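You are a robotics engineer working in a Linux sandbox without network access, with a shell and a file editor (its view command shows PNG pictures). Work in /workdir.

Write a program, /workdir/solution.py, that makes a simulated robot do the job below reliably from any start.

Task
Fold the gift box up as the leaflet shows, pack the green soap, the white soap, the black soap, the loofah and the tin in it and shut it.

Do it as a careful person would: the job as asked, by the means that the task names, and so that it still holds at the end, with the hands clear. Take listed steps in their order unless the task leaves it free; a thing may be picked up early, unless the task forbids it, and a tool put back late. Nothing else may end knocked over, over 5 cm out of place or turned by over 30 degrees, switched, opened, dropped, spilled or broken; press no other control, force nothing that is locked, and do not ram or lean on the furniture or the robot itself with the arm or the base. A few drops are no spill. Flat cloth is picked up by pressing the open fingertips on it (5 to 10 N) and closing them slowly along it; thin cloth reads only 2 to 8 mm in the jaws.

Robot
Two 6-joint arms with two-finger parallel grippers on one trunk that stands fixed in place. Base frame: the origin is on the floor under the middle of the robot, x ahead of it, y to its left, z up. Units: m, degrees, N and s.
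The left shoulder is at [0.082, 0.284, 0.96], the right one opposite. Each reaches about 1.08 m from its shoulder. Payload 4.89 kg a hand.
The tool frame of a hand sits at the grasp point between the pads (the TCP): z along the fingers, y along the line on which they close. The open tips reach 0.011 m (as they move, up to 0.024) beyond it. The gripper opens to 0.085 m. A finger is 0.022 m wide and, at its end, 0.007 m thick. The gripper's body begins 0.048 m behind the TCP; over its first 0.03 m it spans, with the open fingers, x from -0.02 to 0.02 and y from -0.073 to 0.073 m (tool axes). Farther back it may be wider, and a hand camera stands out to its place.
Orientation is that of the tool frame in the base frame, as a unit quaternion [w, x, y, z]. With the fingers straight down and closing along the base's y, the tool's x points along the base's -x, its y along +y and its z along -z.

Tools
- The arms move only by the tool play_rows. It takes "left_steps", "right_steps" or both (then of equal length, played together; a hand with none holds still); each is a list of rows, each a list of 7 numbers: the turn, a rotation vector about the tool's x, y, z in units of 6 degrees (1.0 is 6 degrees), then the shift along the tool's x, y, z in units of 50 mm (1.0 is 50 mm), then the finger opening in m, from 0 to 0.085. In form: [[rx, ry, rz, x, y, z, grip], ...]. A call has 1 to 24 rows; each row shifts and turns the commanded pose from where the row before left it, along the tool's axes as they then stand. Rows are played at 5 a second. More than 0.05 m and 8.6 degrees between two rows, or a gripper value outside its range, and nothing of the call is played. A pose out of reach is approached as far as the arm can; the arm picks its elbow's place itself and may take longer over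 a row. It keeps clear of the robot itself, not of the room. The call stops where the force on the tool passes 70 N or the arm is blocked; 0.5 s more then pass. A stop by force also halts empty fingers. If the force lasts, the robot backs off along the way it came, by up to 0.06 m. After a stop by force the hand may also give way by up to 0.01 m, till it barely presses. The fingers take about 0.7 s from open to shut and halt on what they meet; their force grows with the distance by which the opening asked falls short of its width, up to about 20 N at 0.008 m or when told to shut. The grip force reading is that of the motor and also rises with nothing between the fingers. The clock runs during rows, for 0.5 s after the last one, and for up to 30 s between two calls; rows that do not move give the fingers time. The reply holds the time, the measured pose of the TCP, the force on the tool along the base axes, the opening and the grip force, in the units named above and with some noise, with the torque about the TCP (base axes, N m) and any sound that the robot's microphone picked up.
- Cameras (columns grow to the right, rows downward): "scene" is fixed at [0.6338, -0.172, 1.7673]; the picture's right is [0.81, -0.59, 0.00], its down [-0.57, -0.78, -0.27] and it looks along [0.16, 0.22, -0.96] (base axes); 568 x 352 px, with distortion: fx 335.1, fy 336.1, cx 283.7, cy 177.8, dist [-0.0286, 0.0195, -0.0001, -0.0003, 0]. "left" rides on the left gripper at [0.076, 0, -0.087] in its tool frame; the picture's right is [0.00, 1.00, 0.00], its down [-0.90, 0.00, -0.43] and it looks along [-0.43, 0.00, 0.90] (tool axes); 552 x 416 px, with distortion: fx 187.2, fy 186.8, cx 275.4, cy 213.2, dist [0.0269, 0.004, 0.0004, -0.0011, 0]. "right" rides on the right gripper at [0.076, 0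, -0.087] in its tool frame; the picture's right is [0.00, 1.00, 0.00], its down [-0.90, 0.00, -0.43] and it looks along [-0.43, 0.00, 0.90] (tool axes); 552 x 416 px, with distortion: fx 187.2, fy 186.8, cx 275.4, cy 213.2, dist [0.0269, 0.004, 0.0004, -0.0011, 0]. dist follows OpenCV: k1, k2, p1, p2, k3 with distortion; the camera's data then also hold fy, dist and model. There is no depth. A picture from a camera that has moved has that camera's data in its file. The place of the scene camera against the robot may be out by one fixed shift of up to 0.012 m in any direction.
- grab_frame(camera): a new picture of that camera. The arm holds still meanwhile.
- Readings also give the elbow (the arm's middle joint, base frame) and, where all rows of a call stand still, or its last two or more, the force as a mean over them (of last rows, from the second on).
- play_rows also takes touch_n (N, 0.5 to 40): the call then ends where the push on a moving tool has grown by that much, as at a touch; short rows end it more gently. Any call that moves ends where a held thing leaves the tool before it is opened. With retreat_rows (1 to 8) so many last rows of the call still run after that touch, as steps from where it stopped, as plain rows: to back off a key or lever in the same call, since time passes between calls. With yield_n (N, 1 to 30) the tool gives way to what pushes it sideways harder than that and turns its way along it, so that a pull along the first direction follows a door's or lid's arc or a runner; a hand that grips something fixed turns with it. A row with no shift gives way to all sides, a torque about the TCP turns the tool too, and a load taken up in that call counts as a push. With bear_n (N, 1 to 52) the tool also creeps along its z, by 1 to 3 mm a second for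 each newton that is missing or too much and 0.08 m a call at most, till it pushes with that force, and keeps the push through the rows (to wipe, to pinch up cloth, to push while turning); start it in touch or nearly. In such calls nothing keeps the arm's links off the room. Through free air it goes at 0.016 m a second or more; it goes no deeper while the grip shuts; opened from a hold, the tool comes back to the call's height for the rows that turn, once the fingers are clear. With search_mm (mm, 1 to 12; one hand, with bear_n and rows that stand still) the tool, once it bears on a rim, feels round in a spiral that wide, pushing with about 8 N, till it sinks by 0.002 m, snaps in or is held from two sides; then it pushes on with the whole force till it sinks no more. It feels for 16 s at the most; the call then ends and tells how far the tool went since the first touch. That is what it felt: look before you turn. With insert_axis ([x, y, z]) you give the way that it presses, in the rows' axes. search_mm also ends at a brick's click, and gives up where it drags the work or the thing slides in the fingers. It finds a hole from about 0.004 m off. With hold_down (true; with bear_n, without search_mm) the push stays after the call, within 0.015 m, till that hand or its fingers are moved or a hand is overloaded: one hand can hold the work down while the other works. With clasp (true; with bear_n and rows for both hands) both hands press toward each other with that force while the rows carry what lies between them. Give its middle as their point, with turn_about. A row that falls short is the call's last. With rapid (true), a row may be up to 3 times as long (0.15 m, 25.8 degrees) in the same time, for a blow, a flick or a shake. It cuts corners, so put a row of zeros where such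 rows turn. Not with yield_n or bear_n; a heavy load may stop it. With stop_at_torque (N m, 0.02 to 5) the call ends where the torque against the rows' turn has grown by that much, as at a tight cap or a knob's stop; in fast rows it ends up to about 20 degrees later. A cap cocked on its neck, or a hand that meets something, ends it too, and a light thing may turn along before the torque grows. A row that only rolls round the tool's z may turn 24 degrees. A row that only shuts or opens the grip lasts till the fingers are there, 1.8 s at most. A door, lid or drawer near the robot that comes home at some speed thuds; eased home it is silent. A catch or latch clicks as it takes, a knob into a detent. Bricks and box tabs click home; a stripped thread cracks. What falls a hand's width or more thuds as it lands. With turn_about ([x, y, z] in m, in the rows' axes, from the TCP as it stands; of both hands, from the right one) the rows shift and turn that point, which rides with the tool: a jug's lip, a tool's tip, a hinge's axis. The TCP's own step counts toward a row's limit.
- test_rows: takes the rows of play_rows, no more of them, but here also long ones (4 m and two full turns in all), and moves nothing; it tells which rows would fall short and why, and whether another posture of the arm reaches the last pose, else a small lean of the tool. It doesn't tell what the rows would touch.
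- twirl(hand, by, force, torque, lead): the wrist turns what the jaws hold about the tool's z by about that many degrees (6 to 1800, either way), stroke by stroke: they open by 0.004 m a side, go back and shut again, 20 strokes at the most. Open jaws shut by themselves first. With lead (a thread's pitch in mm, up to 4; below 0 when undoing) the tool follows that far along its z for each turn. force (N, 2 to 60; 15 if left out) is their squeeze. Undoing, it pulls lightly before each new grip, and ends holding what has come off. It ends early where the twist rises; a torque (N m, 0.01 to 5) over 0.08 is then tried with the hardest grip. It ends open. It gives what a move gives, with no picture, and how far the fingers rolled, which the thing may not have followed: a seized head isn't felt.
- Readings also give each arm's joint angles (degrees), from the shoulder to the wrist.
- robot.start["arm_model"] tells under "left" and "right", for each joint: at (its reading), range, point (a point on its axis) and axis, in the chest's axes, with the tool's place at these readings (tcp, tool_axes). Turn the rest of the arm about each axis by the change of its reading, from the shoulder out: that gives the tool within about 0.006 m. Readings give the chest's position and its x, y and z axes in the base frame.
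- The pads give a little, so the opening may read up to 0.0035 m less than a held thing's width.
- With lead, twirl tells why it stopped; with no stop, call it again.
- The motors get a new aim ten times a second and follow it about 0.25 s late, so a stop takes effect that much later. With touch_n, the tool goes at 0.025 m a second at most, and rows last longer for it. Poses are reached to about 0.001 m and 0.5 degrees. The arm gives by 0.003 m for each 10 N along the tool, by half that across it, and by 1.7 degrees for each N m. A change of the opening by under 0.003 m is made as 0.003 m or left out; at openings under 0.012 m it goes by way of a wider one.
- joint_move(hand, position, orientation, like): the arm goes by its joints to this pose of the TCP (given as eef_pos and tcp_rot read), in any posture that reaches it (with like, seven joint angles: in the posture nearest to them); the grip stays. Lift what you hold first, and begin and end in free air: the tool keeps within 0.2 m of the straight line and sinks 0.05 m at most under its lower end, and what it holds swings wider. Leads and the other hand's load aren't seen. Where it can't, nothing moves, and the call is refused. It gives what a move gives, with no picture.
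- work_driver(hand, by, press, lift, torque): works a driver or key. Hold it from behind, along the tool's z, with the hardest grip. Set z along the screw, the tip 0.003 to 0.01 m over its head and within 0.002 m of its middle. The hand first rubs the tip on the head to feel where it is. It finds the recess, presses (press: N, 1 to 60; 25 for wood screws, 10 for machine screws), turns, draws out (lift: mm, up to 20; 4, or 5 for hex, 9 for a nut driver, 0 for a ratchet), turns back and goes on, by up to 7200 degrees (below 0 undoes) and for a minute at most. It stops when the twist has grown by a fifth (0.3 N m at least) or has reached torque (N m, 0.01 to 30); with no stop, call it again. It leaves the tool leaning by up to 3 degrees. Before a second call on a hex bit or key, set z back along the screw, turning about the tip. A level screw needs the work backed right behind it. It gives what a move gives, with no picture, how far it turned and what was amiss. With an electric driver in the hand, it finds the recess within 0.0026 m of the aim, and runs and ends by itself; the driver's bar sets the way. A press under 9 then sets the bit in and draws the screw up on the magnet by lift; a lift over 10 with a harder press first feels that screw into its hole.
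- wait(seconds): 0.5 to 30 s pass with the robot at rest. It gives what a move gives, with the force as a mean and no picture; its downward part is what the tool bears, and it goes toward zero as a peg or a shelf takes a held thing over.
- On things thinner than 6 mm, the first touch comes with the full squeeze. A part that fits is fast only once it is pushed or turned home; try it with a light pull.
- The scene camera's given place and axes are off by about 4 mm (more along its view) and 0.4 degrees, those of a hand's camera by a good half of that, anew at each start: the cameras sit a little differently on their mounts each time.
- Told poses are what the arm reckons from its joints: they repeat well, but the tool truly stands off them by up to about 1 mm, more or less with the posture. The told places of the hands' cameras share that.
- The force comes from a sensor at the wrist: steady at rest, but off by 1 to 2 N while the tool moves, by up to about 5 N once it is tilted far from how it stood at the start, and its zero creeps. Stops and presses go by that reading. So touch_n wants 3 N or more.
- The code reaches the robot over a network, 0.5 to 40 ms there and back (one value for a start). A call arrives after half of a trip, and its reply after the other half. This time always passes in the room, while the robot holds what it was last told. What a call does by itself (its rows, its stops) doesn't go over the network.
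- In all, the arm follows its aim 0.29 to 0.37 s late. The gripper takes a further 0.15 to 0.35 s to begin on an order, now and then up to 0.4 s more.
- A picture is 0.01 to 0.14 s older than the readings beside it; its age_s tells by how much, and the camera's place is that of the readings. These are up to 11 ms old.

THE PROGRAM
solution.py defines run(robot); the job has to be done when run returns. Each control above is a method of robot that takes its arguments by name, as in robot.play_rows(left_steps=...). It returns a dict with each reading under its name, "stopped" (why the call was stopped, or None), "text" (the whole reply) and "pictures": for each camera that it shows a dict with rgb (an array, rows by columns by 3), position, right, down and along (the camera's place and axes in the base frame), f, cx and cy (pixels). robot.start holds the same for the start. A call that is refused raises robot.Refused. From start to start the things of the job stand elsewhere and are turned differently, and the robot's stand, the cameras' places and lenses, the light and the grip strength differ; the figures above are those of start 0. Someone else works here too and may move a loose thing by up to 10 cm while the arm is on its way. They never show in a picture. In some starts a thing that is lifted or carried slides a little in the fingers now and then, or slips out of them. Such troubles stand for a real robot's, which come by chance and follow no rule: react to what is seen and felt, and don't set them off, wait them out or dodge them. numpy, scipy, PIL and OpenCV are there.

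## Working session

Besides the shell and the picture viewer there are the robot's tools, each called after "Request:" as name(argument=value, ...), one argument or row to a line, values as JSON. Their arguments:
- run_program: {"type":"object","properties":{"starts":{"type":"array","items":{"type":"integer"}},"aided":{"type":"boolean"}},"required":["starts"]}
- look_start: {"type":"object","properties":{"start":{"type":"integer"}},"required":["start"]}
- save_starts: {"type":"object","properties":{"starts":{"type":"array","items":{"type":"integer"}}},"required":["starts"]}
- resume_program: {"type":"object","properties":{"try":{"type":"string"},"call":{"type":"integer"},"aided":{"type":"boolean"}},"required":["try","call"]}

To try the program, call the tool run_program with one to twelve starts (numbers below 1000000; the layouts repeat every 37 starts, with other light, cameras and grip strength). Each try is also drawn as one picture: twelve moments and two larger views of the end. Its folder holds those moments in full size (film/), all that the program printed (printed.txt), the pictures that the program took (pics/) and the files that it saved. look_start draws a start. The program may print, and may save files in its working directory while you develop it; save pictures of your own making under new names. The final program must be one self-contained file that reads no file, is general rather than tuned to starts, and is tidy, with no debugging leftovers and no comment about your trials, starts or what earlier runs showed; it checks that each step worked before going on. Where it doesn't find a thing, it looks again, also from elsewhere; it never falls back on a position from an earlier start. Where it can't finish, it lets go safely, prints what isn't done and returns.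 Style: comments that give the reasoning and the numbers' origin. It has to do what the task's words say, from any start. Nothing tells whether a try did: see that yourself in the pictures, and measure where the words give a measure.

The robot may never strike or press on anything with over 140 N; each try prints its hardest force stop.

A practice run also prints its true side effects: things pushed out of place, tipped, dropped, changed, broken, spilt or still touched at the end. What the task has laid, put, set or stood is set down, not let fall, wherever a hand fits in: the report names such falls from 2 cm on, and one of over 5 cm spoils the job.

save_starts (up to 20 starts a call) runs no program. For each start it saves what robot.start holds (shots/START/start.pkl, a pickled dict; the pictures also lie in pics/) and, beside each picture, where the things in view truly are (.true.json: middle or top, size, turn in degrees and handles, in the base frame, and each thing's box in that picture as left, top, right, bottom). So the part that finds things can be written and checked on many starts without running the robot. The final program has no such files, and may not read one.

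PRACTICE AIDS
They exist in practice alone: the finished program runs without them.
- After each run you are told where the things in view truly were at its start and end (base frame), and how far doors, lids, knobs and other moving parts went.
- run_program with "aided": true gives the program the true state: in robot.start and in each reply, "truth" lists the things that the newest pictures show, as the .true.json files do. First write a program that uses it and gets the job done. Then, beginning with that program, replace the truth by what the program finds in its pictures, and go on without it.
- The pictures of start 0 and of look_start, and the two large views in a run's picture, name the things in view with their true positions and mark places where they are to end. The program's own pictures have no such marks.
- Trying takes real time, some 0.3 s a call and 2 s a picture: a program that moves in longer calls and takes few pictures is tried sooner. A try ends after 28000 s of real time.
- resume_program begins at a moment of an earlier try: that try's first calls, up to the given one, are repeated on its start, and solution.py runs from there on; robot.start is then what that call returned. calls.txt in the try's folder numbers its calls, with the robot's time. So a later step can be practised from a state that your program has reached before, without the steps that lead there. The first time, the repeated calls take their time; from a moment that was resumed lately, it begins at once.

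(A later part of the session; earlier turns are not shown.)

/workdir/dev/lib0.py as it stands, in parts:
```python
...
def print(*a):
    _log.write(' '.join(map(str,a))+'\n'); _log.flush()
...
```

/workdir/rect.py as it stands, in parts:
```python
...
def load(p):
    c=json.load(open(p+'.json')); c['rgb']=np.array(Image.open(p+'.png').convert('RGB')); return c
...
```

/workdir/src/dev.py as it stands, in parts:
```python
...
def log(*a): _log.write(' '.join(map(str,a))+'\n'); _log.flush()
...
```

Request:
resume_program(
  try="074_start4",
  call=46,
  aided=true,
)

```text
start 4: the program ran to its end; ended at 68 s after 2 calls; force stops 0; side effects: none; picture: runs/077_start4/film.png
truly, at the start (base frame, m): gift box middle [0.791, -0.031, 0.741], turned 152.0 degrees; green soap middle [0.741, 0.231, 0.758], turned -73.0 degrees; gift box inside top [0.79, -0.033, 0.743], turned 152.0 degrees; white soap middle [0.827, 0.251, 0.758], turned -84.0 degrees; black soap middle [0.913, 0.272, 0.758], turned -72.0 degrees; loofah middle [0.857, 0.344, 0.758], turned -77.0 degrees; tin middle [0.759, 0.321, 0.758], turned -77.0 degrees; gift box right back ear middle [0.642, -0.059, 0.741], turned to 0.0 degrees (shut 90.0, open 0.0); gift box right lid wing middle [0.608, -0.145, 0.741], turned to 0.0 degrees (shut 90.0, open 0.0); gift box right side middle [0.685, 0.024, 0.741], turned to 0.0 degrees (shut 90.0, open 0.0); gift box back wall middle [0.747, -0.115, 0.741], turned to -0.0 degrees (shut 90.0, open 0.0); gift box lid middle [0.706, -0.193, 0.741], turned to -0.0 degrees (shut 90.0, open 0.0); gift box lid flap middle [0.667, -0.268, 0.741], turned to 0.0 degrees (shut 90.0, open 0.0); gift box right front ear middle [0.73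, 0.11, 0.741], turned to -0.0 degrees (shut 90.0, open 0.0); gift box front wall middle [0.835, 0.053, 0.741], turned to -0.0 degrees (shut 90.0, open 0.0); gift box left lid wing middle [0.801, -0.246, 0.741], turned to 0.0 degrees (shut 90.0, open 0.0)
truly, at the end (base frame, m): gift box middle [0.695, -0.061, 0.742], turned 178.0 degrees; green soap middle [0.741, 0.231, 0.758], turned -73.0 degrees; gift box inside top [0.695, -0.063, 0.743], turned 178.0 degrees; white soap middle [0.827, 0.251, 0.758], turned -84.0 degrees; black soap middle [0.913, 0.272, 0.758], turned -72.0 degrees; loofah middle [0.857, 0.344, 0.758], turned -77.0 degrees; tin middle [0.759, 0.321, 0.758], turned -77.0 degrees; gift box lid middle [0.688, -0.244, 0.741], turned to 0.0 degrees (shut 90.0, open 0.0); gift box front wall middle [0.699, 0.033, 0.742], turned to -0.0 degrees (shut 90.0, open 0.0); gift box wall top middle [0.7, 0.059, 0.742], turned to 0.1 degrees (shut 90.0, open 0.0); gift box inner wall middle [0.701, 0.084, 0.742], turned to 0.0 degrees (shut 90.0, open 0.0); gift box right front ear middle [0.58, 0.041, 0.742], turned to 0.0 degrees (shut 90.0, open 0.0); gift box back wall middle [0.691, -0.155, 0.742], turned to -0.0 degrees (shut 90.0, open 0.0); gift box right lid wing middle [0.579, -0.242, 0.742], turned to 0.1 degrees (shut 90.0, open 0.0); gift box lid flap middle [0.684, -0.329, 0.742], turned to 0.0 degrees (shut 90.0, open 0.0); gift box right side middle [0.576, -0.056, 0.742], turned to 0.0 degrees (shut 90.0, open 0.0)
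truly, parts that move: gift box right back ear turns from 90 (shut) to 0 (open) degrees: 0 at the start, 0 to 0 on the way, 0 at the end; gift box right lid wing turns from 90 (shut) to 0 (open) degrees: 0 at the start, 0 to 0.1 on the way, 0.1 at the end; gift box right side turns from 90 (shut) to 0 (open) degrees: 0 at the start, 0 to 0 on the way, 0 at the end; gift box back wall turns from 90 (shut) to 0 (open) degrees: -0 at the start, -0 to -0 on the way, -0 at the end; gift box lid turns from 90 (shut) to 0 (open) degrees: -0 at the start, -0 to -0 on the way, 0 at the end; gift box lid flap turns from 90 (shut) to 0 (open) degrees: 0 at the start, 0 to 0 on the way, 0 at the end; gift box right front ear turns from 90 (shut) to 0 (open) degrees: -0 at the start, -0 to -0 on the way, 0 at the end; gift box front wall turns from 90 (shut) to 0 (open) degrees: -0 at the start, -0 to -0 on the way, -0 at the end
```

```bash
cd /workdir && cat runs/077*/log.txt | cut -c1-1500 | head -4
```

```text
time_s: 67.0 | left_eef_pos: [0.6594, 0.0347, 0.7684] | left_tcp_rot: [0.134, -0.03, 0.987, -0.082] | left_contact_force: [3.1, 0.4, 3.3] | left_moment: [-0.15, 0.03, -0.03] | left_grip_width: 0.0 | left_grasp_force: 18.7 | left_joint angles: [21.0, 42.2, 0.0, 99.5, 159.5, 87.2, 24.9] | left_elbow: [0.3238, 0.3109, 1.2752] | right_eef_pos: [0.6729, -0.2337, 0.7679] | right_tcp_rot: [0.128, -0.009, 0.987, 0.092] | right_contact_force: [-5.1, -1.7, 12.8] | right_moment: [0.06, 0.13, 0.05] | right_grip_width: 0.0 | right_grasp_force: 13.0 | right_joint angles: [0.8, 36.0, 0.0, 111.9, 162.7, 79.6, 1.2] | right_elbow: [0.3101, -0.4101, 1.304] | left joints allow a turn about the tool's z of: [200.0, -150.0] | right joints allow a turn about the tool's z of: [170.0, -170.0] |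 chest position: [-0.0002, 0.0001, 0.9599] | chest axes: [[1.0, 0.0, 0.0004], [0.0, 1.0, -0.0001], [-0.0004, 0.0001, 1.0]]
time_s: 68.1 | left_eef_pos: [0.6602, 0.0352, 0.7768] | left_tcp_rot: [0.131, -0.03, 0.988, -0.082] | left_contact_force: [0.1, 0.5, -1.6] | left_moment: [-0.14, -0.01, -0.04] | left_grip_width: 0.0 | left_grasp_force: 18.6 | left_joint angles: [20.8, 41.3, 0.0, 99.2, 157.9, 87.1, 24.8] | left_elbow: [0.3191, 0.314, 1.2799] | right_eef_pos: [0.6704, -0.2341, 0.7749] | right_tcp_rot: [0.128, -0.008, 0.988, 0.092] | right_contact_force: [0.1, -0.2, 0.7] | right_moment: [0.05, 0.02, 0.01] | right_grip_width: 0.0 | right_grasp_force: 18.9 | right_joint angles: [0.8, 34.8, 0.0, 112.4, 162.1, 79.6, 1.2] | right_elbow: [0.3032, -0.4101, 1.309] | left joints allow a turn about the tool's z of: [200.0, -150.0] | right joints allow a turn about the tool's z of: [170.0, -170.0] | chest position: [0.0001, 0.0, 0.9599] | chest axes: [[1.0, 0.0, 0.0], [0.0, 1.0, 0.0], [0.0, 0.0, 1.0]]
```

```bash
cd /workdir && for d in runs/063* runs/068* runs/074*; do echo -n "${d#runs/}: "; grep -m1 '^edge' $d/log.txt | cut -c6-11 | tr '\n' ' '; python3 - "$d" <<'E'
import sys,re,pickle
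d=sys.argv[1]
b=pickle.load(open(d+'/d00_cal.pkl','rb'))['box']
out='(%.0f,%.0f) %.0f'%(b[0][0],b[0][1],b[1])
for l in open(d+'/log.txt'):
    if l.startswith('look'):
        m=re.search(r'box=\((.*?),(.*?)\) (\S+)',l); out+=' > (%.0f,%.0f) %.1f'%tuple(map(float,m.groups()))
    elif l.startswith(('FS','  appr')): break
print(out)
E
done
```

```text
063_start12: (625.1 (782,-28) -9 > (688,-60) -1.5 > (687,-61) -0.6
063_start18: (625.8 (843,-14) -2 > (687,-60) 0.2
063_start19: (625.6 (803,-18) 13 > (687,-60) 1.7 > (686,-60) 0.0
063_start20: (625.1 (812,-36) 1 > (687,-61) 0.4
063_start21: (626.4 (837,-50) 1 > (686,-61) 0.0
063_start22: (625.9 (830,-12) -9 > (687,-59) -0.5
063_start23: (625.7 (780,-38) 10 > (685,-60) 1.6 > (686,-60) -0.5
063_start24: (626.2 (819,-54) -31 > (700,-60) -6.1 > (691,-61) -1.4 > (688,-60) -0.9
063_start25: (626.3 (790,-6) 21 > (688,-61) 3.0 > (687,-60) -0.2
063_start26: (675.4 (843,-23) -32 > (764,-60) -9.4 > (752,-62) -4.8 > (744,-60) -3.1 > (741,-60) -1.1 > (735,-60) -0.4
068_start27: (626.2 (784,-16) 15 > (687,-61) 2.3 > (687,-60) -0.4
068_start28: (625.6 (826,-2) -11 > (688,-59) -1.0
068_start29: (626.6 (841,-35) 2 > (686,-60) 0.7
068_start30: (625.8 (799,-22) 14 > (686,-60) 2.1 > (686,-60) -0.2
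068_start31: (625.3 (814,-55) -32 > (707,-61) -8.3 > (687,-60) -0.3
068_start32: (625.4 (809,-64) -5 > (689,-59) -1.6 > (689,-60) -0.9 > (688,-60) -0.8
068_start33: (626.2 (797,-54) -31 > (720,-64) -12.1 > (698,-60) -3.6 > (688,-62) -1.6 > (686,-59) 0.2
068_start34: (625.3 (796,-58) -7 > (686,-60) -0.7
068_start35: (626.4 (826,-20) 3 > (687,-61) 0.7
068_start36: (625.8 (811,-24) -2 > (686,-60) 0.4
074_start1: (625.6 (804,-39) 7 > (685,-60) 1.3 > (686,-59) -0.3
074_start26: (675.4 (843,-23) -32 > (765,-60) -9.8 > (751,-62) -4.1 > (737,-60) -1.3 > (736,-60) 1.1
074_start33: (626.2 (797,-54) -31 > (720,-64) -11.9 > (700,-60) -4.5 > (691,-62) -2.6 > (688,-59) -0.3
074_start4: (626.4 (791,-31) -28 > (708,-61) -7.6 > (698,-62) -3.7 > (696,-61) -3.3
074_start7: (626.0 (784,-12) 27 > (688,-61) 3.6 > (687,-60) -0.2
```

```bash
cd /workdir && cat src/b.py
```

```text
# ---------------------------------------------------------------------------- seeing

class View:
    """A picture with its camera. `mount` is the error of the camera's stated place: a shift
    and a small turn in the camera's own axes, shared by all views of that camera."""

    def __init__(self, picture, camera, mount):
        self.camera, self.mount = camera, mount
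        self.place = 1000 * np.array(picture['position'])
        self.axes = np.array([picture['right'], picture['down'], picture['along']])
        self.focal = np.array([picture['f'], picture.get('fy', picture['f'])])
        self.centre = np.array([picture['cx'], picture['cy']])
        self.lens = picture.get('dist', [0] * 5)
        self.rgb = picture['rgb'].astype(np.float32)
        red, _, blue = cv2.split(cv2.GaussianBlur(self.rgb, (0, 0), 0.6))
        # Warmth sets brown card apart from the bluish table and the grey floor, in shade too.
        self.warmth = (red - blue) / (red + blue + 20)
        self.light = (red + blue) / np.percentile(red + blue, 75)

    def project(self, points, mount=None):
        mount = self.mount if mount is None else mount
        seen = (points - self.place) @ self.axes.T - mount[:3]
        seen = seen + np.cross(np.radians(mount[3:]), seen)
        x, y = (seen[..., i] / np.maximum(seen[..., 2], 1) for i in (0, 1))
        k1, k2, p1, p2, k3 = self.lens
        r = np.minimum(x * x + y * y, 4)        # the lens model holds only within the picture
        radial = 1 + r * (k1 + r * (k2 + r * k3))
        bent = (x * radial + 2 * p1 * x * y + p2 * (r + 2 * x * x),
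                y * radial + 2 * p2 * x * y + p1 * (r + 2 * y * y))
        return np.stack(bent, -1) * self.focal + self.centre


def sample(image, pixels):
    """The image at a 2-D array of (column, row); zero outside."""
    return cv2.remap(image, pixels.astype(np.float32), None, cv2.INTER_LINEAR)


def grid(x_range, y_range, z, pitch):
    x, y = np.meshgrid(np.arange(*x_range, pitch), np.arange(*y_range, pitch))
    return np.stack([x, y, np.full(x.shape, z)], -1).astype(float)


def paint(shape, polygons):
    mask = np.zeros(shape[:2], np.uint8)
    for polygon in polygons:
        cv2.fillPoly(mask, [np.round(16 * polygon.clip(-3000, 3000)).astype(np.int32)], 1, shift=4)
    return mask


WORKSPACE = (540, 1100), (-620, 620)
DARK = 0.33         # the grippers are darker than this share of a picture's bright parts


def search_blank(view, table_z):
    """The flat blank's rough place: the turn and shift at which its outline covers most card
    while a rim round it covers most table. Also gives the share of them that agrees."""
    pitch = 4
    ground = grid(*WORKSPACE, table_z, pitch)
    pixels = view.project(ground)
    warmth, lit = sample(view.warmth, pixels), sample(view.light, pixels) > DARK
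    if lit.mean() < 0.1:
        return None, 0
    table = np.percentile(warmth[lit], 20)
    card = (np.clip((warmth - table - 0.17) / 0.05, -1, 1) * lit).astype(np.float32)
    best, middle = (-1, None), 80
    for yaw in range(-180, 180, 3):
        inside = paint((2 * middle + 1,) * 2, [slab[1, :, :2] / pitch + middle
                                               for slab in Box((0, 0, 0), yaw).slabs().values()])
        rim = cv2.dilate(inside, np.ones((9, 9), np.uint8)) - inside
        template = (0.6 * inside / inside.sum() - 0.4 * rim / rim.sum()).astype(np.float32)
        score = cv2.filter2D(card, -1, template, borderType=cv2.BORDER_CONSTANT)
        if score.max() > best[0]:
            best = score.max(), Box(ground[np.unravel_index(score.argmax(), score.shape)], yaw)
    return best[1], best[0]


def rim_samples():
    """Points every 5 mm along all panels' edges: panel index, place and direction when flat."""
    rows = []
    for index, panel in enumerate(PANELS.values()):
        corners = np.array([(*corner, 0.0) for corner in panel.outline])
        for a, b in zip(corners, np.roll(corners, -1, 0)):
            count = int(np.linalg.norm(b - a) / 5)
            rows += [(index, a + (b - a) * (i + 1) / (count + 1), unit(b - a)) for i in range(count)]
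    return [np.array(column) for column in zip(*rows)]


RIM_PANEL, RIM_POINT, RIM_ALONG = rim_samples()
Marks = namedtuple('Marks', 'panel point pixel normal found')


def carry(box, panel, points):
    """Points of the flat blank, each on its panel, in the base frame."""
    axes, shifts = (np.array(part)[panel] for part in zip(*fold(box.angles).values()))
    return box.world(np.einsum('nij,nj->ni', axes, points) + shifts)


def outline_marks(view, box, reach):
    """Where the view shows the box's outline, sought within `reach` pixels of the model's."""
    faces = [view.project(slab) for slab in box.slabs().values()]
    covered = paint(view.rgb.shape, [face for pair in faces for face in pair]).astype(np.float32)
    covered = cv2.morphologyEx(covered, cv2.MORPH_CLOSE, np.ones((5, 5), np.uint8))
    under, over, ahead = (view.project(carry(box, RIM_PANEL, RIM_POINT + offset))
                          for offset in (0, CARD * UP, RIM_ALONG))
    normal = unit(ahead - under + 1e-9) @ [[0, 1], [-1, 0]]
    middle = (under + over) / 2
    beside = sample(covered, middle[:, None] + normal[:, None] * np.array([[4.0], [-4.0]]))
    normal[beside[:, 0] > beside[:, 1]] *= -1
    # Of a cut edge's two rims, the one that lies farther out in the picture is the outline.
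    upper = (np.sum((over - under) * normal, 1) > 0)[:, None]
    pixel, point = np.where(upper, over, under), RIM_POINT + upper * CARD * UP

    def profile(image, offsets):
        return sample(image, pixel[:, None] + normal[:, None] * np.array(offsets, float)[:, None])

    height, width = covered.shape
    usable = ((profile(covered, [1.8, 3, 5]).max(1) < 0.5) & (profile(covered, [-3])[:, 0] > 0.5)
              & (profile(view.light, [3, 5]).min(1) > DARK)
              & (pixel > 8).all(1) & (pixel < [width - 8, height - 8]).all(1))
    offsets = np.arange(-reach, reach + 0.1, 0.25)
    drop = profile(view.warmth, offsets - 1.25) - profile(view.warmth, offsets + 1.25)
    drop[profile(view.light, offsets + 3) < DARK] = 0
    # The edge is the middle of the strongest drop in warmth, the nearer of two like ones.
    peak = (drop * (1 - 0.3 * np.abs(offsets) / reach)).argmax(1)
    height = drop[np.arange(len(peak)), peak]
    weight = np.maximum(drop - 0.6 * height[:, None], 0) * (np.abs(offsets - offsets[peak, None]) < 2)
    offset = weight @ offsets / (weight.sum(1) + 1e-9)
    found = (height > 0.07) & (np.abs(offsets[peak]) < reach - 0.3)
    return Marks(*(part[usable] for part in
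                   (RIM_PANEL, point, pixel + normal * offset[:, None], normal, found)))


def fit_box(views, box, loose=None, calibrate=False, height=0.01, reaches=(14, 8, 4, 3)):
    """The box that best fits the outline in the views, and per panel how many outline points
    were looked for and how many of them lie within 1.2 pixels of it.

    `loose` gives the creases to fit with their doubt in degrees, `height` the doubt in the
    table's height. With `calibrate` the cameras' mounts are fitted too."""
    loose = loose or {}
    mounts = {view.camera: view.mount for view in views} if calibrate else {}
    # The mounts' doubts are those of the robot's data sheet.
    doubt = np.array([50, 50, height, 20, *loose.values()] + [
        scale * part for camera in mounts for scale in [1 if camera == 'scene' else 0.55]
        for part in [8 if camera == 'scene' else 4] * 3 + [0.4] * 3])
    prior = np.array([*box.origin, box.yaw, *(box.angles.get(name, 0) for name in loose)]
                     + [0] * 6 * len(mounts))

    def unpack(state):
        values = prior + state * doubt
        angles = {**box.angles, **dict(zip(loose, values[4:]))}
        return Box(values[:3], values[3], angles), dict(zip(mounts, values[4 + len(loose):].reshape(-1, 6)))

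    def misses(state):
        trial, errors = unpack(state)
        points = np.split(carry(trial, np.concatenate([m.panel for m in marks]), np.concatenate(
            [m.point for m in marks])), np.cumsum([len(m.panel) for m in marks])[:-1])
        return np.concatenate([
            np.sum((view.project(part, errors.get(view.camera)) - m.pixel) * m.normal, 1)
            for view, m, part in zip(views, marks, points)])

    state = np.concatenate([np.zeros(4 + len(loose)), *mounts.values()])
    state[4 + len(loose):] /= doubt[4 + len(loose):]
    for reach in reaches:
        marks = [outline_marks(view, unpack(state)[0], reach) for view in views]
        found, scale = np.concatenate([m.found for m in marks]), reach / 8
        # arcsinh caps the pull of marks that caught some other edge.
        state = least_squares(lambda s: np.concatenate(
            [0.6 * np.arcsinh(misses(s)[found] / scale), s]), state, max_nfev=8).x
        for camera, error in unpack(state)[1].items():
            mounts[camera][:] = error
    panel = np.concatenate([m.panel for m in marks])
    agrees = found & (np.abs(misses(state)) < 1.2)
    return unpack(state)[0], {name: (np.sum(panel == i), np.sum(agrees[panel == i]))
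                              for i, name in enumerate(PANELS)}


def share(support, *names):
    """The share of the outline points of these panels (or of all) that the pictures bear out."""
    sought, agreeing = np.sum([support[name] for name in names or support], 0)
    return agreeing / max(sought, 8)


def find_table_edge(views, table_z):
    """The table's near edge as (x at y = 0, slope): in each strip along x, the first place
    where the warmer floor gives way to the table. Only a camera above the table sees the
    edge's top, so other views are left out."""
    pitch, points = 0.5, []
    ground = grid((WORKSPACE[0][0], 800), (-450, 450), table_z, pitch)[::20]
    for view in views:
        pixels = view.project(ground)
        warmth, lit = sample(view.warmth, pixels), sample(view.light, pixels) > DARK
        table = np.percentile(view.warmth[view.light > 2 * DARK], 15)
        for strip, tone, seen in zip(ground, warmth, lit):
            drop = tone[:-12] - tone[12:]
            start = np.argmax((drop > 0.06) & (tone[12:] < table + 0.04))
            if start < 12 or not seen[start - 12:start + 60].all() or tone[start - 12] > table + 0.27:
                continue
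            rise = np.maximum(drop[start:start + 20] - 0.6 * drop[start:start + 20].max(), 0)
            x = strip[start + 6, 0] + pitch * np.average(np.arange(len(rise)), weights=rise + 1e-9)
            if x < view.place[0] - 10:
                points.append((x, strip[0, 1]))
    if len(points) < 30:
        return None
    x, y = np.array(points).T
    line = least_squares(lambda p: p[0] + p[1] * y - x, [np.median(x), 0], loss='cauchy').x
    return line if np.sum(np.abs(line[0] + line[1] * y - x) < 2) >= 25 else None


def ear_angle(views, box, name):
    """An ear stands in front of other card, so it has no outline; but its faces are darker
    than the flat card round it. Gives the angle at which they stand out most."""
    angles, contrast = np.arange(-40, 125, 3), []
    for angle in angles:
        slab = Box(box.origin, box.yaw, {**box.angles, name: angle}).slabs()[name]
        total = 0
        for view in views:
            inside = paint(view.rgb.shape, view.project(slab))
            rim = cv2.dilate(inside, np.ones((7, 7), np.uint8)) > inside
            if inside.any():
                total += np.log(view.light[rim].mean() / view.light[inside > 0].mean())
        contrast.append(total)
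    return angles[np.argmax(contrast)]


# A good is known by a mark on its top face and by weights on log red, green and blue that make
# the mark stand out: a soap's two ends beside its paper band, the loofah's holes, the tin's lid.
# On the dark table only the black soap's band shows.
Look = namedtuple('Look', 'mark tone')
Good = namedtuple('Good', 'length width looks')
WHITE = (-0.4, 0, 1.2)
GOODS = {'green soap': Good(56, 40, [Look('ends', (-0.5, 1, -0.5))]),
         'white soap': Good(56, 40, [Look('ends', WHITE)]),
         'black soap': Good(56, 40, [Look('ends', (-0.55, 0, 0.3)), Look('band', (0.55, 0, -0.3))]),
         'loofah': Good(46, 46, [Look('holes', (-0.3, -0.3, 0))]),
         'tin': Good(39, 39, [Look('face', WHITE)])}
GOOD_HEIGHT, HALF_BAND = 18, 12.4
Found = namedtuple('Found', 'top yaw match look size', defaults=[None])


def beyond(name, points):
    """How far points, in a good's own axes, lie outside its outline (negative: inside)."""
    length, width, _ = GOODS[name]
    if length == width:
        return np.linalg.norm(points[..., :2], axis=-1) - width / 2
    over = np.abs(points[..., :2]) - [length / 2, width / 2]
    return np.linalg.norm(np.maximum(over, 0), axis=-1) + np.minimum(over.max(-1), 0)


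def marking(name, mark, points):
    """A good's top face as a pattern: 1 on its mark, -1 round the mark, 0 farther off."""
    outside, past_band = beyond(name, points), np.abs(points[..., 0]) - HALF_BAND
    if mark == 'holes':
        holes = [points[..., :2] - 10 * np.array(cos_sin(angle)) for angle in (0, 120, 240)]
        return np.where(np.linalg.norm(holes, axis=-1).min(0) < 6.2, 1, -1) * (outside < -1)
    if mark == 'band':
        outside = np.maximum(outside, past_band)
    return np.where((outside < -0.4) & ((past_band > 0) | (mark != 'ends')), 1, -1) * (outside < 6)


def tone_image(view, look):
    return np.log(cv2.GaussianBlur(view.rgb, (0, 0), 0.6) + 12) @ np.float32(look.tone)


def in_sight(view, pixels):
    """Whether pixels lie in the picture and, for a hand's camera, clear of its open fingers."""
    inside = (pixels > 0).all(-1) & (pixels < np.array(view.rgb.shape[1::-1]) - 1).all(-1)
    if view.camera == 'scene':
        return inside
    x, y = np.moveaxis((pixels - view.centre) / view.focal, -1, 0)
    return inside & (y < np.where(np.abs(x) < 0.3, 0.62, 0.13 + np.maximum(np.abs(x) - 0.55, 0) / 2))


FLAT_TONE = 0.09    # tones that vary less than this are grain or shade, and match nothing


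def search_good(view, name, look, centre, radius):
    """The place within `radius` of `centre` at which the view looks most like the good's top."""
    pitch, margin = 1.5, 36
    ground = grid(*((c - radius - margin, c + radius + margin) for c in centre[:2]), centre[2], pitch)
    pixels = view.project(ground)
    tone, seen = sample(tone_image(view, look), pixels), in_sight(view, pixels).astype(np.float32)
    near = np.linalg.norm(ground - centre, axis=-1) <= radius
    stencil, best = grid(*[(-margin, margin + 0.1)] * 2, 0, pitch), Found(centre, 0, -1, look)
    for yaw in range(0, {'tin': 1, 'loofah': 120}.get(name, 180), 10):
        pattern = marking(name, look.mark, stencil @ turn(UP, yaw))
        # Correlation, with the mark and its surround given equal weight.
        weight = np.float32(sum((pattern == part) / np.sum(pattern == part) for part in (1, -1)) / 2)
        mean, square, step, cover = (cv2.filter2D(image, -1, np.float32(kernel)) for image, kernel in (
            (tone, weight), (tone * tone, weight), (tone, weight * pattern), (seen, weight)))
        match = step / np.sqrt(np.maximum(square - mean * mean, 0) + FLAT_TONE ** 2) * (near & (cover > 0.97))
        if match.max() > best.match:
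            best = Found(ground[np.unravel_index(match.argmax(), match.shape)], yaw, match.max(), look)
    return best


def fit_good(views, name, found):
    """Refine a find; two views from different places also give the height of its top."""
    spots = grid((-36, 36.1), (-36, 36.1), 0, 1.2).reshape(-1, 3)
    pattern, parts = marking(name, found.look.mark, spots), []
    for view in views:
        # The good's own side hides the ground on the camera's side of it.
        ray = (found.top - view.place) @ turn(UP, found.yaw)
        hidden = (beyond(name, spots) > -0.4) & np.any(
            [beyond(name, spots - ray / ray[2] * depth) < 1 for depth in (GOOD_HEIGHT / 2, GOOD_HEIGHT)], 0)
        used = (pattern != 0) & ~(hidden & (np.linalg.norm(ray[:2]) > 15))
        weight = sum((pattern[used] == part) / np.sum(pattern[used] == part) for part in (1, -1)) / 2
        parts.append((view, tone_image(view, found.look), spots[used], pattern[used], weight))

    def match(state):
        scores = []
        for view, image, points, signs, weight in parts:
            tone = sample(image, view.project(state[:3] + points @ turn(UP, state[3]).T)[None])[0]
            tone = tone - weight @ tone
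            scores.append(weight @ (tone * signs) / np.sqrt(weight @ tone ** 2 + FLAT_TONE ** 2))
        return np.mean(scores)

    start, free = np.array([*found.top, found.yaw]), np.diag([2, 2, 4, 4])
    free = free if len(views) > 1 else free[[0, 1, 3]]
    best = minimize(lambda x: -match(start + x @ free), np.zeros(len(free)), method='Nelder-Mead', options={
        'initial_simplex': np.eye(len(free) + 1, len(free), -1), 'xatol': 0.05, 'fatol': 1e-3})
    state = start + best.x @ free
    return Found(state[:3], state[3], -best.fun, found.look)


def find_good(view, name, centre, radius, least=0.7):
    """The good near `centre`, or None: its own pattern matches by 0.7 to 0.9, others' by less."""
    finds = [search_good(view, name, look, centre, radius) for look in GOODS[name].looks]
    finds = [fit_good([view], name, found) for found in finds if found.match > 0.4]
    return max((found for found in finds if found.match > least), key=lambda found: found.match, default=None)


# Where a good that slips may come to rest, in the box frame and level with a packed good's top.
PATCH_PITCH = 1.5
PATCH = grid((-112, 200), (-75, 245), CARD + GOOD_HEIGHT, PATCH_PITCH)


def find_change(before, after, skip):
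    """The largest spot of a good's size at which two pictures of the patch differ in log colour:
    its middle, the direction of its length, and its length and width. None if there is none."""
    change = after - before - np.median(after - before, (0, 1))
    # Shade changes the brightness alone, so that counts little. The loofah differs from card
    # only by a yellower hue, by about 0.03.
    change = np.hypot(np.linalg.norm(change - 0.8 * change.mean(-1, keepdims=True), axis=-1) / 0.13,
                      cv2.GaussianBlur(change @ [-0.7, 1, -0.3], (0, 0), 1.5) / 0.024)
    # Opening drops the thin edges of things that shifted; closing bridges a soap's brown band.
    spots = cv2.morphologyEx(np.uint8((change > 1) & ~skip), cv2.MORPH_OPEN, np.ones((5, 5), np.uint8))
    spots = cv2.morphologyEx(spots, cv2.MORPH_CLOSE, np.ones((19, 19), np.uint8))
    frames = [cv2.minAreaRect(PATCH[rim[:, 0, 1], rim[:, 0, 0], :2].astype(np.float32))
              for rim in cv2.findContours(spots, cv2.RETR_EXTERNAL, cv2.CHAIN_APPROX_SIMPLE)[0]]
    frames = [frame for frame in frames if 28 < max(frame[1]) < 90 and min(frame[1]) > 12]
    if not frames:
        return None
    middle, (along, across), yaw = max(frames, key=lambda frame: np.prod(frame[1]))
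    return middle, yaw + 90 * (across > along), sorted((along, across), reverse=True)
```

```bash
cd /workdir && cat src/f.py
```

```text
# Where each good belongs (u, v) and the direction of its length there. The layout leaves 6 mm
# between the goods, room for the fingers in this order, and room for the wings and the flap.
SLOTS = {'green soap': (-49, -26, 90), 'white soap': (49, -26, 90), 'black soap': (-33, 30, 0),
         'loofah': (0, -31, 0), 'tin': (42, 29, 0)}
OVER_WALL = WALL + CARD + 11    # a good may slide down in the fingers by most of that margin
GATE_V = 112        # where a good rises before the front wall


class Grasp(namedtuple('Grasp', 'yaw lean twist span')):
    """The hand's yaw, its lean about the line on which it shuts, the good's yaw against it,
    and the good's size between the jaws."""

    def axes(self):
        return turn(UP, self.yaw) @ tool(0, -self.lean)


def outline(name):
    length, width, _ = GOODS[name]
    ring = np.array([[*cos_sin(angle), 0] for angle in range(0, 360, 10)])
    half = np.array([length, width, 0]) / 2
    return ring * half if length == width else np.clip(40 * ring, -half, half)


def jaws(opening, thickness, width, height):
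    """Points, in the tool's axes, that fill both fingers' section this far above the tips."""
    return np.array([[x * width / 2, side * (opening / 2 + y * thickness), -height]
                     for x in (-1, 0, 1) for y in (0, 0.5, 1) for side in (-1, 1)])


class Packer(Folder):
    """Step 8 of the leaflet: the left hand packs the goods while the right one stands aside."""

    def __init__(self, robot):
        super().__init__(robot)
        self.goods, self.before, self.packed = {}, {}, []

    def inside(self, points):
        """How far points lie within the walls; at the back only the two ears stand upright."""
        u, v, _ = np.moveaxis(self.box.local(points), -1, 0)
        return np.min([HALF_U - CARD / 2 - abs(u), 63.3 - v,
                       np.maximum(v + EAR_V - CARD / 2, np.minimum(44 - abs(u), v + 100))], 0)

    def outside(self, points):
        """How far points lie clear of the box and its open lid."""
        u, v, _ = np.moveaxis(self.box.local(points), -1, 0)
        return np.max([abs(u) - HALF_U, v - HALF_V, FLAP_V - v], 0) - CARD / 2

    def apart(self, name, points):
        """How far points lie from the goods other than this one."""
        return np.min([np.full(points.shape[:-1], 99.0)] + [
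            beyond(other, (points - good.top) @ turn(UP, good.yaw))
            for other, good in self.goods.items() if other != name], 0)

    def room(self, name, places, grasp, spare):
        """The least gap that the jaws have at these places, opened `spare` wider than the good.
        Level with the goods' tops the fingers are 12 mm thick, level with the walls' tops 22 mm."""
        tips, knuckles = (places[..., None, :] + jaws(grasp.span + spare, *section) @ grasp.axes().T
                          for section in ((12, 22, 7), (22, 28, 38)))
        walls = np.where(self.inside(places) > 0, self.inside(knuckles).min(-1), self.outside(knuckles).min(-1))
        return np.minimum(self.apart(name, tips).min(-1), walls)

    def plan_place(self, name, grasps):
        """The free place nearest to the good's slot, and the best of these grasps turned for it."""
        *slot, direction = SLOTS[name]
        offsets = grid((-120, 121), (-66, 67), 0, 2).reshape(-1, 3)
        places, plans = self.box.world(offsets + [*slot, CARD]), []
        for grasp, yaw in ((grasp, yaw) for grasp in grasps for yaw in (-90, 0)):
            grasp = grasp._replace(yaw=self.box.yaw + yaw)
            rim = places[:, None] + outline(name) @ turn(UP, grasp.yaw + grasp.twist).T
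            u, v, _ = np.moveaxis(self.box.local(rim), -1, 0)
            gaps = [self.apart(name, rim).min(1) - 4, self.room(name, places, grasp, 6),
                    np.min([83 - abs(u), v + 55, 51 - v], (0, 2))]
            crossways = 'soap' in name and (yaw + grasp.twist - direction) % 180 != 0
            cost = np.linalg.norm(offsets, axis=1) + 60 * crossways - 30 * np.minimum(gaps, 0).sum(0)
            plans.append((cost.min(), places[cost.argmin()], grasp))
        return min(plans, key=lambda plan: plan[0])[1:]

    def plan_grasp(self, name, twist, misses):
        """The grasp and spare opening that leave the fingers room, if possible with the twist wanted
        and unlike those that missed. A good beyond the upright hand's reach is taken with a leaning one."""
        good, plans = self.goods[name], []
        length, width = good.size or GOODS[name][:2]
        turns = [(yaw, 0) for yaw in range(0, 180, 30)] if length == width else [(good.yaw, 0), (good.yaw - 90, 90)]
        for (yaw, turned), lean, spare in product(turns, (0, 12, 24, 36), (16, 10, 6)):
            grasp = Grasp((yaw + 135) % 180 - 135, lean, turned, length if turned else width)
            room = self.room(name, good.top, grasp, spare)
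            merit = min(room, 3) + spare / 8 + 4 * (turned == twist) - lean / 6 - abs(grasp.yaw) / 1000
            merit -= 5 * sum(abs((grasp.yaw - miss.yaw + 90) % 180 - 90) < 20 for miss in misses)
            plans.append((merit, grasp, spare))
        for _, grasp, spare in sorted(plans, reverse=True):
            if self.arms.reaches('left', tips_at(good.top + 35 * UP, grasp.axes(), OPEN)):
                return grasp, spare
        raise Trouble(f'the {name} is out of reach')

    def look_down(self, spot, height=125):
        """A picture with the camera above a spot, or as near as the arm gets; returns it and
        the goods that it shows."""
        x, y, table = *spot[:2], self.box.origin[2]
        for back in range(0, 200, 25):
            pose = tips_at([x - back / 2, y - 70, table + height], tool(-90, -min(back / 2, 25)), OPEN)
            if self.arms.reaches('left', pose):
                break
        self.go('left', pose, rest=2)
        view, seen = self.view('left'), {}
        for name in GOODS:
            found = find_good(view, name, np.array([x, y, table + 23]), height + 25)
            # The round goods' plainer patterns may also fit a soap, so the soaps come first.
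            if found and found.top[0] > self.edge[0] and all(
                    np.linalg.norm(found.top - other.top) > 30 for other in seen.values()):
                seen[name] = found
        self.goods.update(seen)
        return view, seen

    def overview(self):
        """The patch in log colours, seen from above the front wall so that this hides nothing."""
        self.go('left', self.at([0, 6, 220], tool(-90, 0, -8), OPEN), rest=2)
        view = self.view('left')
        pixels = view.project(self.box.world(PATCH))
        return np.log(sample(cv2.GaussianBlur(view.rgb, (0, 0), 0.8), pixels) + 12) * in_sight(view, pixels)[..., None]

    def find_fallen(self, name):
        """A good that has tumbled may not show its mark, but it shows as a change in the patch."""
        before, origin = self.before[name]
        change = find_change(before, self.overview(), np.linalg.norm((PATCH - origin)[..., :2], axis=-1) < 45)
        if change:
            middle, yaw, (along, across) = change
            length, width, _ = GOODS[name]
            size = (length if along > 50 else width, GOOD_HEIGHT) if across < 34 else (length, width)
            return Found(self.box.world([*middle, CARD + GOOD_HEIGHT]), self.box.yaw + yaw, 0, None, size)
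        return None

    def locate(self, name):
        """Look where the good was last seen, then for where it fell, then all over the table.
        Returns the view from above that shows it, or None if it is known only as a change."""
        def shown(spot, height=125):
            view, seen = self.look_down(spot, height)
            if name in seen and (height > 125 or np.linalg.norm((seen[name].top - spot)[:2]) > 40):
                view, seen = self.look_down(seen[name].top)
            return view if name in seen else None

        view = name in self.goods and shown(self.goods[name].top)
        fallen = not view and name in self.before and self.find_fallen(name)
        if fallen:
            self.goods[name] = fallen
            return shown(fallen.top)
        for height, (u, v) in product((190, 125), ((60, 280), (0, 0), (30, 140), (-40, 300), (60, 420), (170, 170))):
            view = view or shown(self.box.world([u, v, 0]), height)
        if not view:
            raise Trouble(f'the {name} was not found')
        return view

    def feel_down(self, slow, limit):
        """Lower the tips till they, or what they hold, touch; returns their height then. Below
        `slow` they go at 7.5 mm a second, so that the late stop adds only a few newtons."""
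        for height, step in ((slow, 5), (limit, 1.5)):
            if not self.arms.shift('left', (height - self.arms.tip('left')[2]) * UP, step=step, touch_n=4):
                break
        return self.arms.tip('left')[2]

    def let_go(self, opening):
        self.arms.holding = False
        self.arms.grip('left', opening)
        self.arms.shift('left', max(self.box.origin[2] + 75 - self.arms.tip('left')[2], 0) * UP, step=15)

    def pick(self, name, above, grasp, spare):
        """Take hold of a good; returns the grasp, or None if that failed. With the view `above`
        a close one checks that the good is still there, and the two give its height."""
        good, span = self.goods[name], grasp.span
        hover = max(good.top[2] + 35, self.box.origin[2] + OVER_WALL)
        self.go('left', tips_at([*good.top[:2], hover], grasp.axes(), OPEN), rest=2)
        if above:
            close = self.view('left')
            if not find_good(close, name, good.top, 12, least=0.62):
                return None
            good = self.goods[name] = fit_good([above, close], name, good)
            if 'soap' in name:
                grasp = grasp._replace(yaw=grasp.yaw + (good.yaw - grasp.yaw + 45) % 90 - 45)
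        self.go('left', tips_at([*good.top[:2], hover], grasp.axes(), span + spare), rest=3)
        # The tips feel for what the good lies on; an early touch means that something is in the way.
        bottom = good.top[2] - GOOD_HEIGHT
        if self.feel_down(bottom + 12, bottom - 10) < bottom + 9 + grasp.lean / 6:
            # They swing down as they shut, so they first rise to end 4 mm above it.
            shut = tips_at(self.arms.tip('left') + 4 * UP, grasp.axes(), span)
            self.go('left', shut._replace(grip=span + spare))
            width = self.arms.grip('left', span - 10)
            if width < span + 4 and (width > span - 6 or name == 'loofah'):     # which squashes
                self.arms.holding = True
                return grasp
        self.let_go(span + spare)
        return None

    def lay_flat(self, name, grasp, spare):
        """Take a good that stands on edge or leans, and lower it onto the free table tilted by
        35 degrees, well past the 25 at which it tips over."""
        place, table, opening = self.goods[name].top, self.box.origin[2], grasp.span + spare + 4
        self.go('left', tips_at([*place[:2], table + 75], grasp.axes(), opening), rest=2)
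        # Tips that stop on a packed good are still low enough; those on a wall are not.
        if self.feel_down(table + 25, table + 14) < table + 38:
            self.arms.shift('left', 4 * UP)
            width = self.arms.grip('left', 0)
            self.arms.holding = width > 13      # thicker than any wall
            if self.arms.holding and self.arms.shift('left', 60 * UP, step=20) and self.go('left', *(
                    self.at([-10, 145, 80], tool(grasp.twist - 90, lean), width)._replace(grip=0)
                    for lean in (0, -35)), step=30, rest=2):
                self.feel_down(table + 30, table)
            opening = max(opening, width + 8)
        self.goods[name] = self.goods[name]._replace(top=self.arms.tip('left'))
        self.let_go(opening)

    def slide_free(self, name, place):
        """Draw a good that the jaws can't get round toward its place, under the shut fingertips.
        These grip it better than it grips the card."""
        top = self.goods[name].top
        way = np.append((place - top)[:2], 0)
        way *= min(1, 30 / np.linalg.norm(way))
        self.go('left', tips_at(top + 55 * UP, self.box.axes @ tool(0, -5, 10)), rest=2)
        self.feel_down(top[2] + 25, top[2] - 10)
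        self.arms.shift('left', -1.3 * UP, rest=1)      # 4 N; under a harder press the box follows
        self.arms.shift('left', way, step=5, rest=2)
        self.goods[name] = self.goods[name]._replace(top=self.arms.tip('left'))
        self.let_go(0)

    def place(self, name, grasp):
        """Carry the held good in, rising only to clear the wall, and set it down by touch.
        Returns whether it was set down in the box."""
        place, turned = self.plan_place(name, [grasp])
        start, table, span = self.arms.tip('left'), self.box.origin[2], grasp.span
        hang = 3 + 11 * cos_sin(grasp.lean)[1]      # from the tips' middle to the good's underside
        gate = self.box.world([self.box.local(place)[0], GATE_V, 0])

        def carry_over(*stations):
            return self.go('left', *(tips_at([*point[:2], table + height + hang], how.axes(), span)._replace(
                grip=span - 10) for point, height, how in stations), step=30, rest=2)

        low = start[2] - table + GOOD_HEIGHT + 6
        if self.inside(start) > 0:
            held = carry_over((start, low, grasp), (place, low, turned))
        elif self.box.local(start)[1] > GATE_V + 40:
            held = carry_over((start, low, grasp), (gate + 15 * V, low + 5, turned),
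                              (gate, OVER_WALL, turned), (place, OVER_WALL, turned))
        else:
            held = carry_over((start, OVER_WALL, grasp), (place, OVER_WALL, turned))
        floor = table + CARD + hang
        landed = held and self.feel_down(floor + 14, floor - 5) < floor + 10
        if held and not landed and self.arms.holding:
            # It has shifted in the fingers and met something, so it is taken afresh off the table.
            if carry_over((place, OVER_WALL + 5, turned), (gate, OVER_WALL + 5, turned)):
                self.feel_down(floor + 14, table)
        self.goods[name] = self.goods[name]._replace(top=self.arms.tip('left'))
        landed = landed and self.arms.holding
        self.let_go(span + 6)
        return landed

    def stand_aside(self):
        self.go('right', self.at([0, -340, 260], tool(0, 0, -15), OPEN))

    def pack_good(self, name, landings=0):
        """Take the good, again if it slipped, till it has been set down and is seen in its place."""
        length, width, _ = GOODS[name]
        misses, last = [], None
        for _ in range(12):
            above = self.locate(name)
            good = self.goods[name]
            if name not in self.before:
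                self.before[name] = self.overview(), self.box.local(good.top)
            place, wanted = self.plan_place(name, [Grasp(0, 0, 0, width), Grasp(0, 0, 90, length)])
            # The tin's bare base mirrors the room, so it may lie flat and yet not be known.
            flat = above or name == 'tin' and good.size == (length, width)
            if landings and flat and (np.linalg.norm((good.top - place)[:2]) < 8
                                      or landings > 2 and self.inside(good.top) > width / 2):
                return
            if not last or np.linalg.norm((good.top - last.top)[:2]) > 4:
                misses, last = [], good
            grasp, spare = self.plan_grasp(name, wanted.twist if flat else 0, misses)
            hemmed = not misses and above and self.room(name, good.top, grasp, spare) < -2
            # Each miss that leaves the good unmoved is followed by another way of getting at it.
            if hemmed or len(misses) % 3 == 2:
                self.slide_free(name, place)
                landings = 0
            elif flat and len(misses) < 2:
                held = self.pick(name, not misses and above, grasp, spare)
                landings = landings + 1 if held and self.place(name, held) else 0
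            else:
                self.lay_flat(name, grasp, spare)
                landings = 0
            if not landings:
                misses.append(grasp)
            self.survey()       # the box is not held, so it may have moved
            self.stand_aside()
        raise Trouble(f'the {name} could not be packed')

    def pack(self):
        self.stand_aside()
        self.look_down(self.box.world([60, 280, 0]), 190)
        for name in GOODS:
            if name not in self.packed:
                self.pack_good(name)
                self.packed.append(name)
        _, seen = self.look_down(self.box.origin, 150)
        for name in GOODS:
            if name not in seen or self.inside(seen[name].top) < 15:
                self.pack_good(name, landings=1)
```

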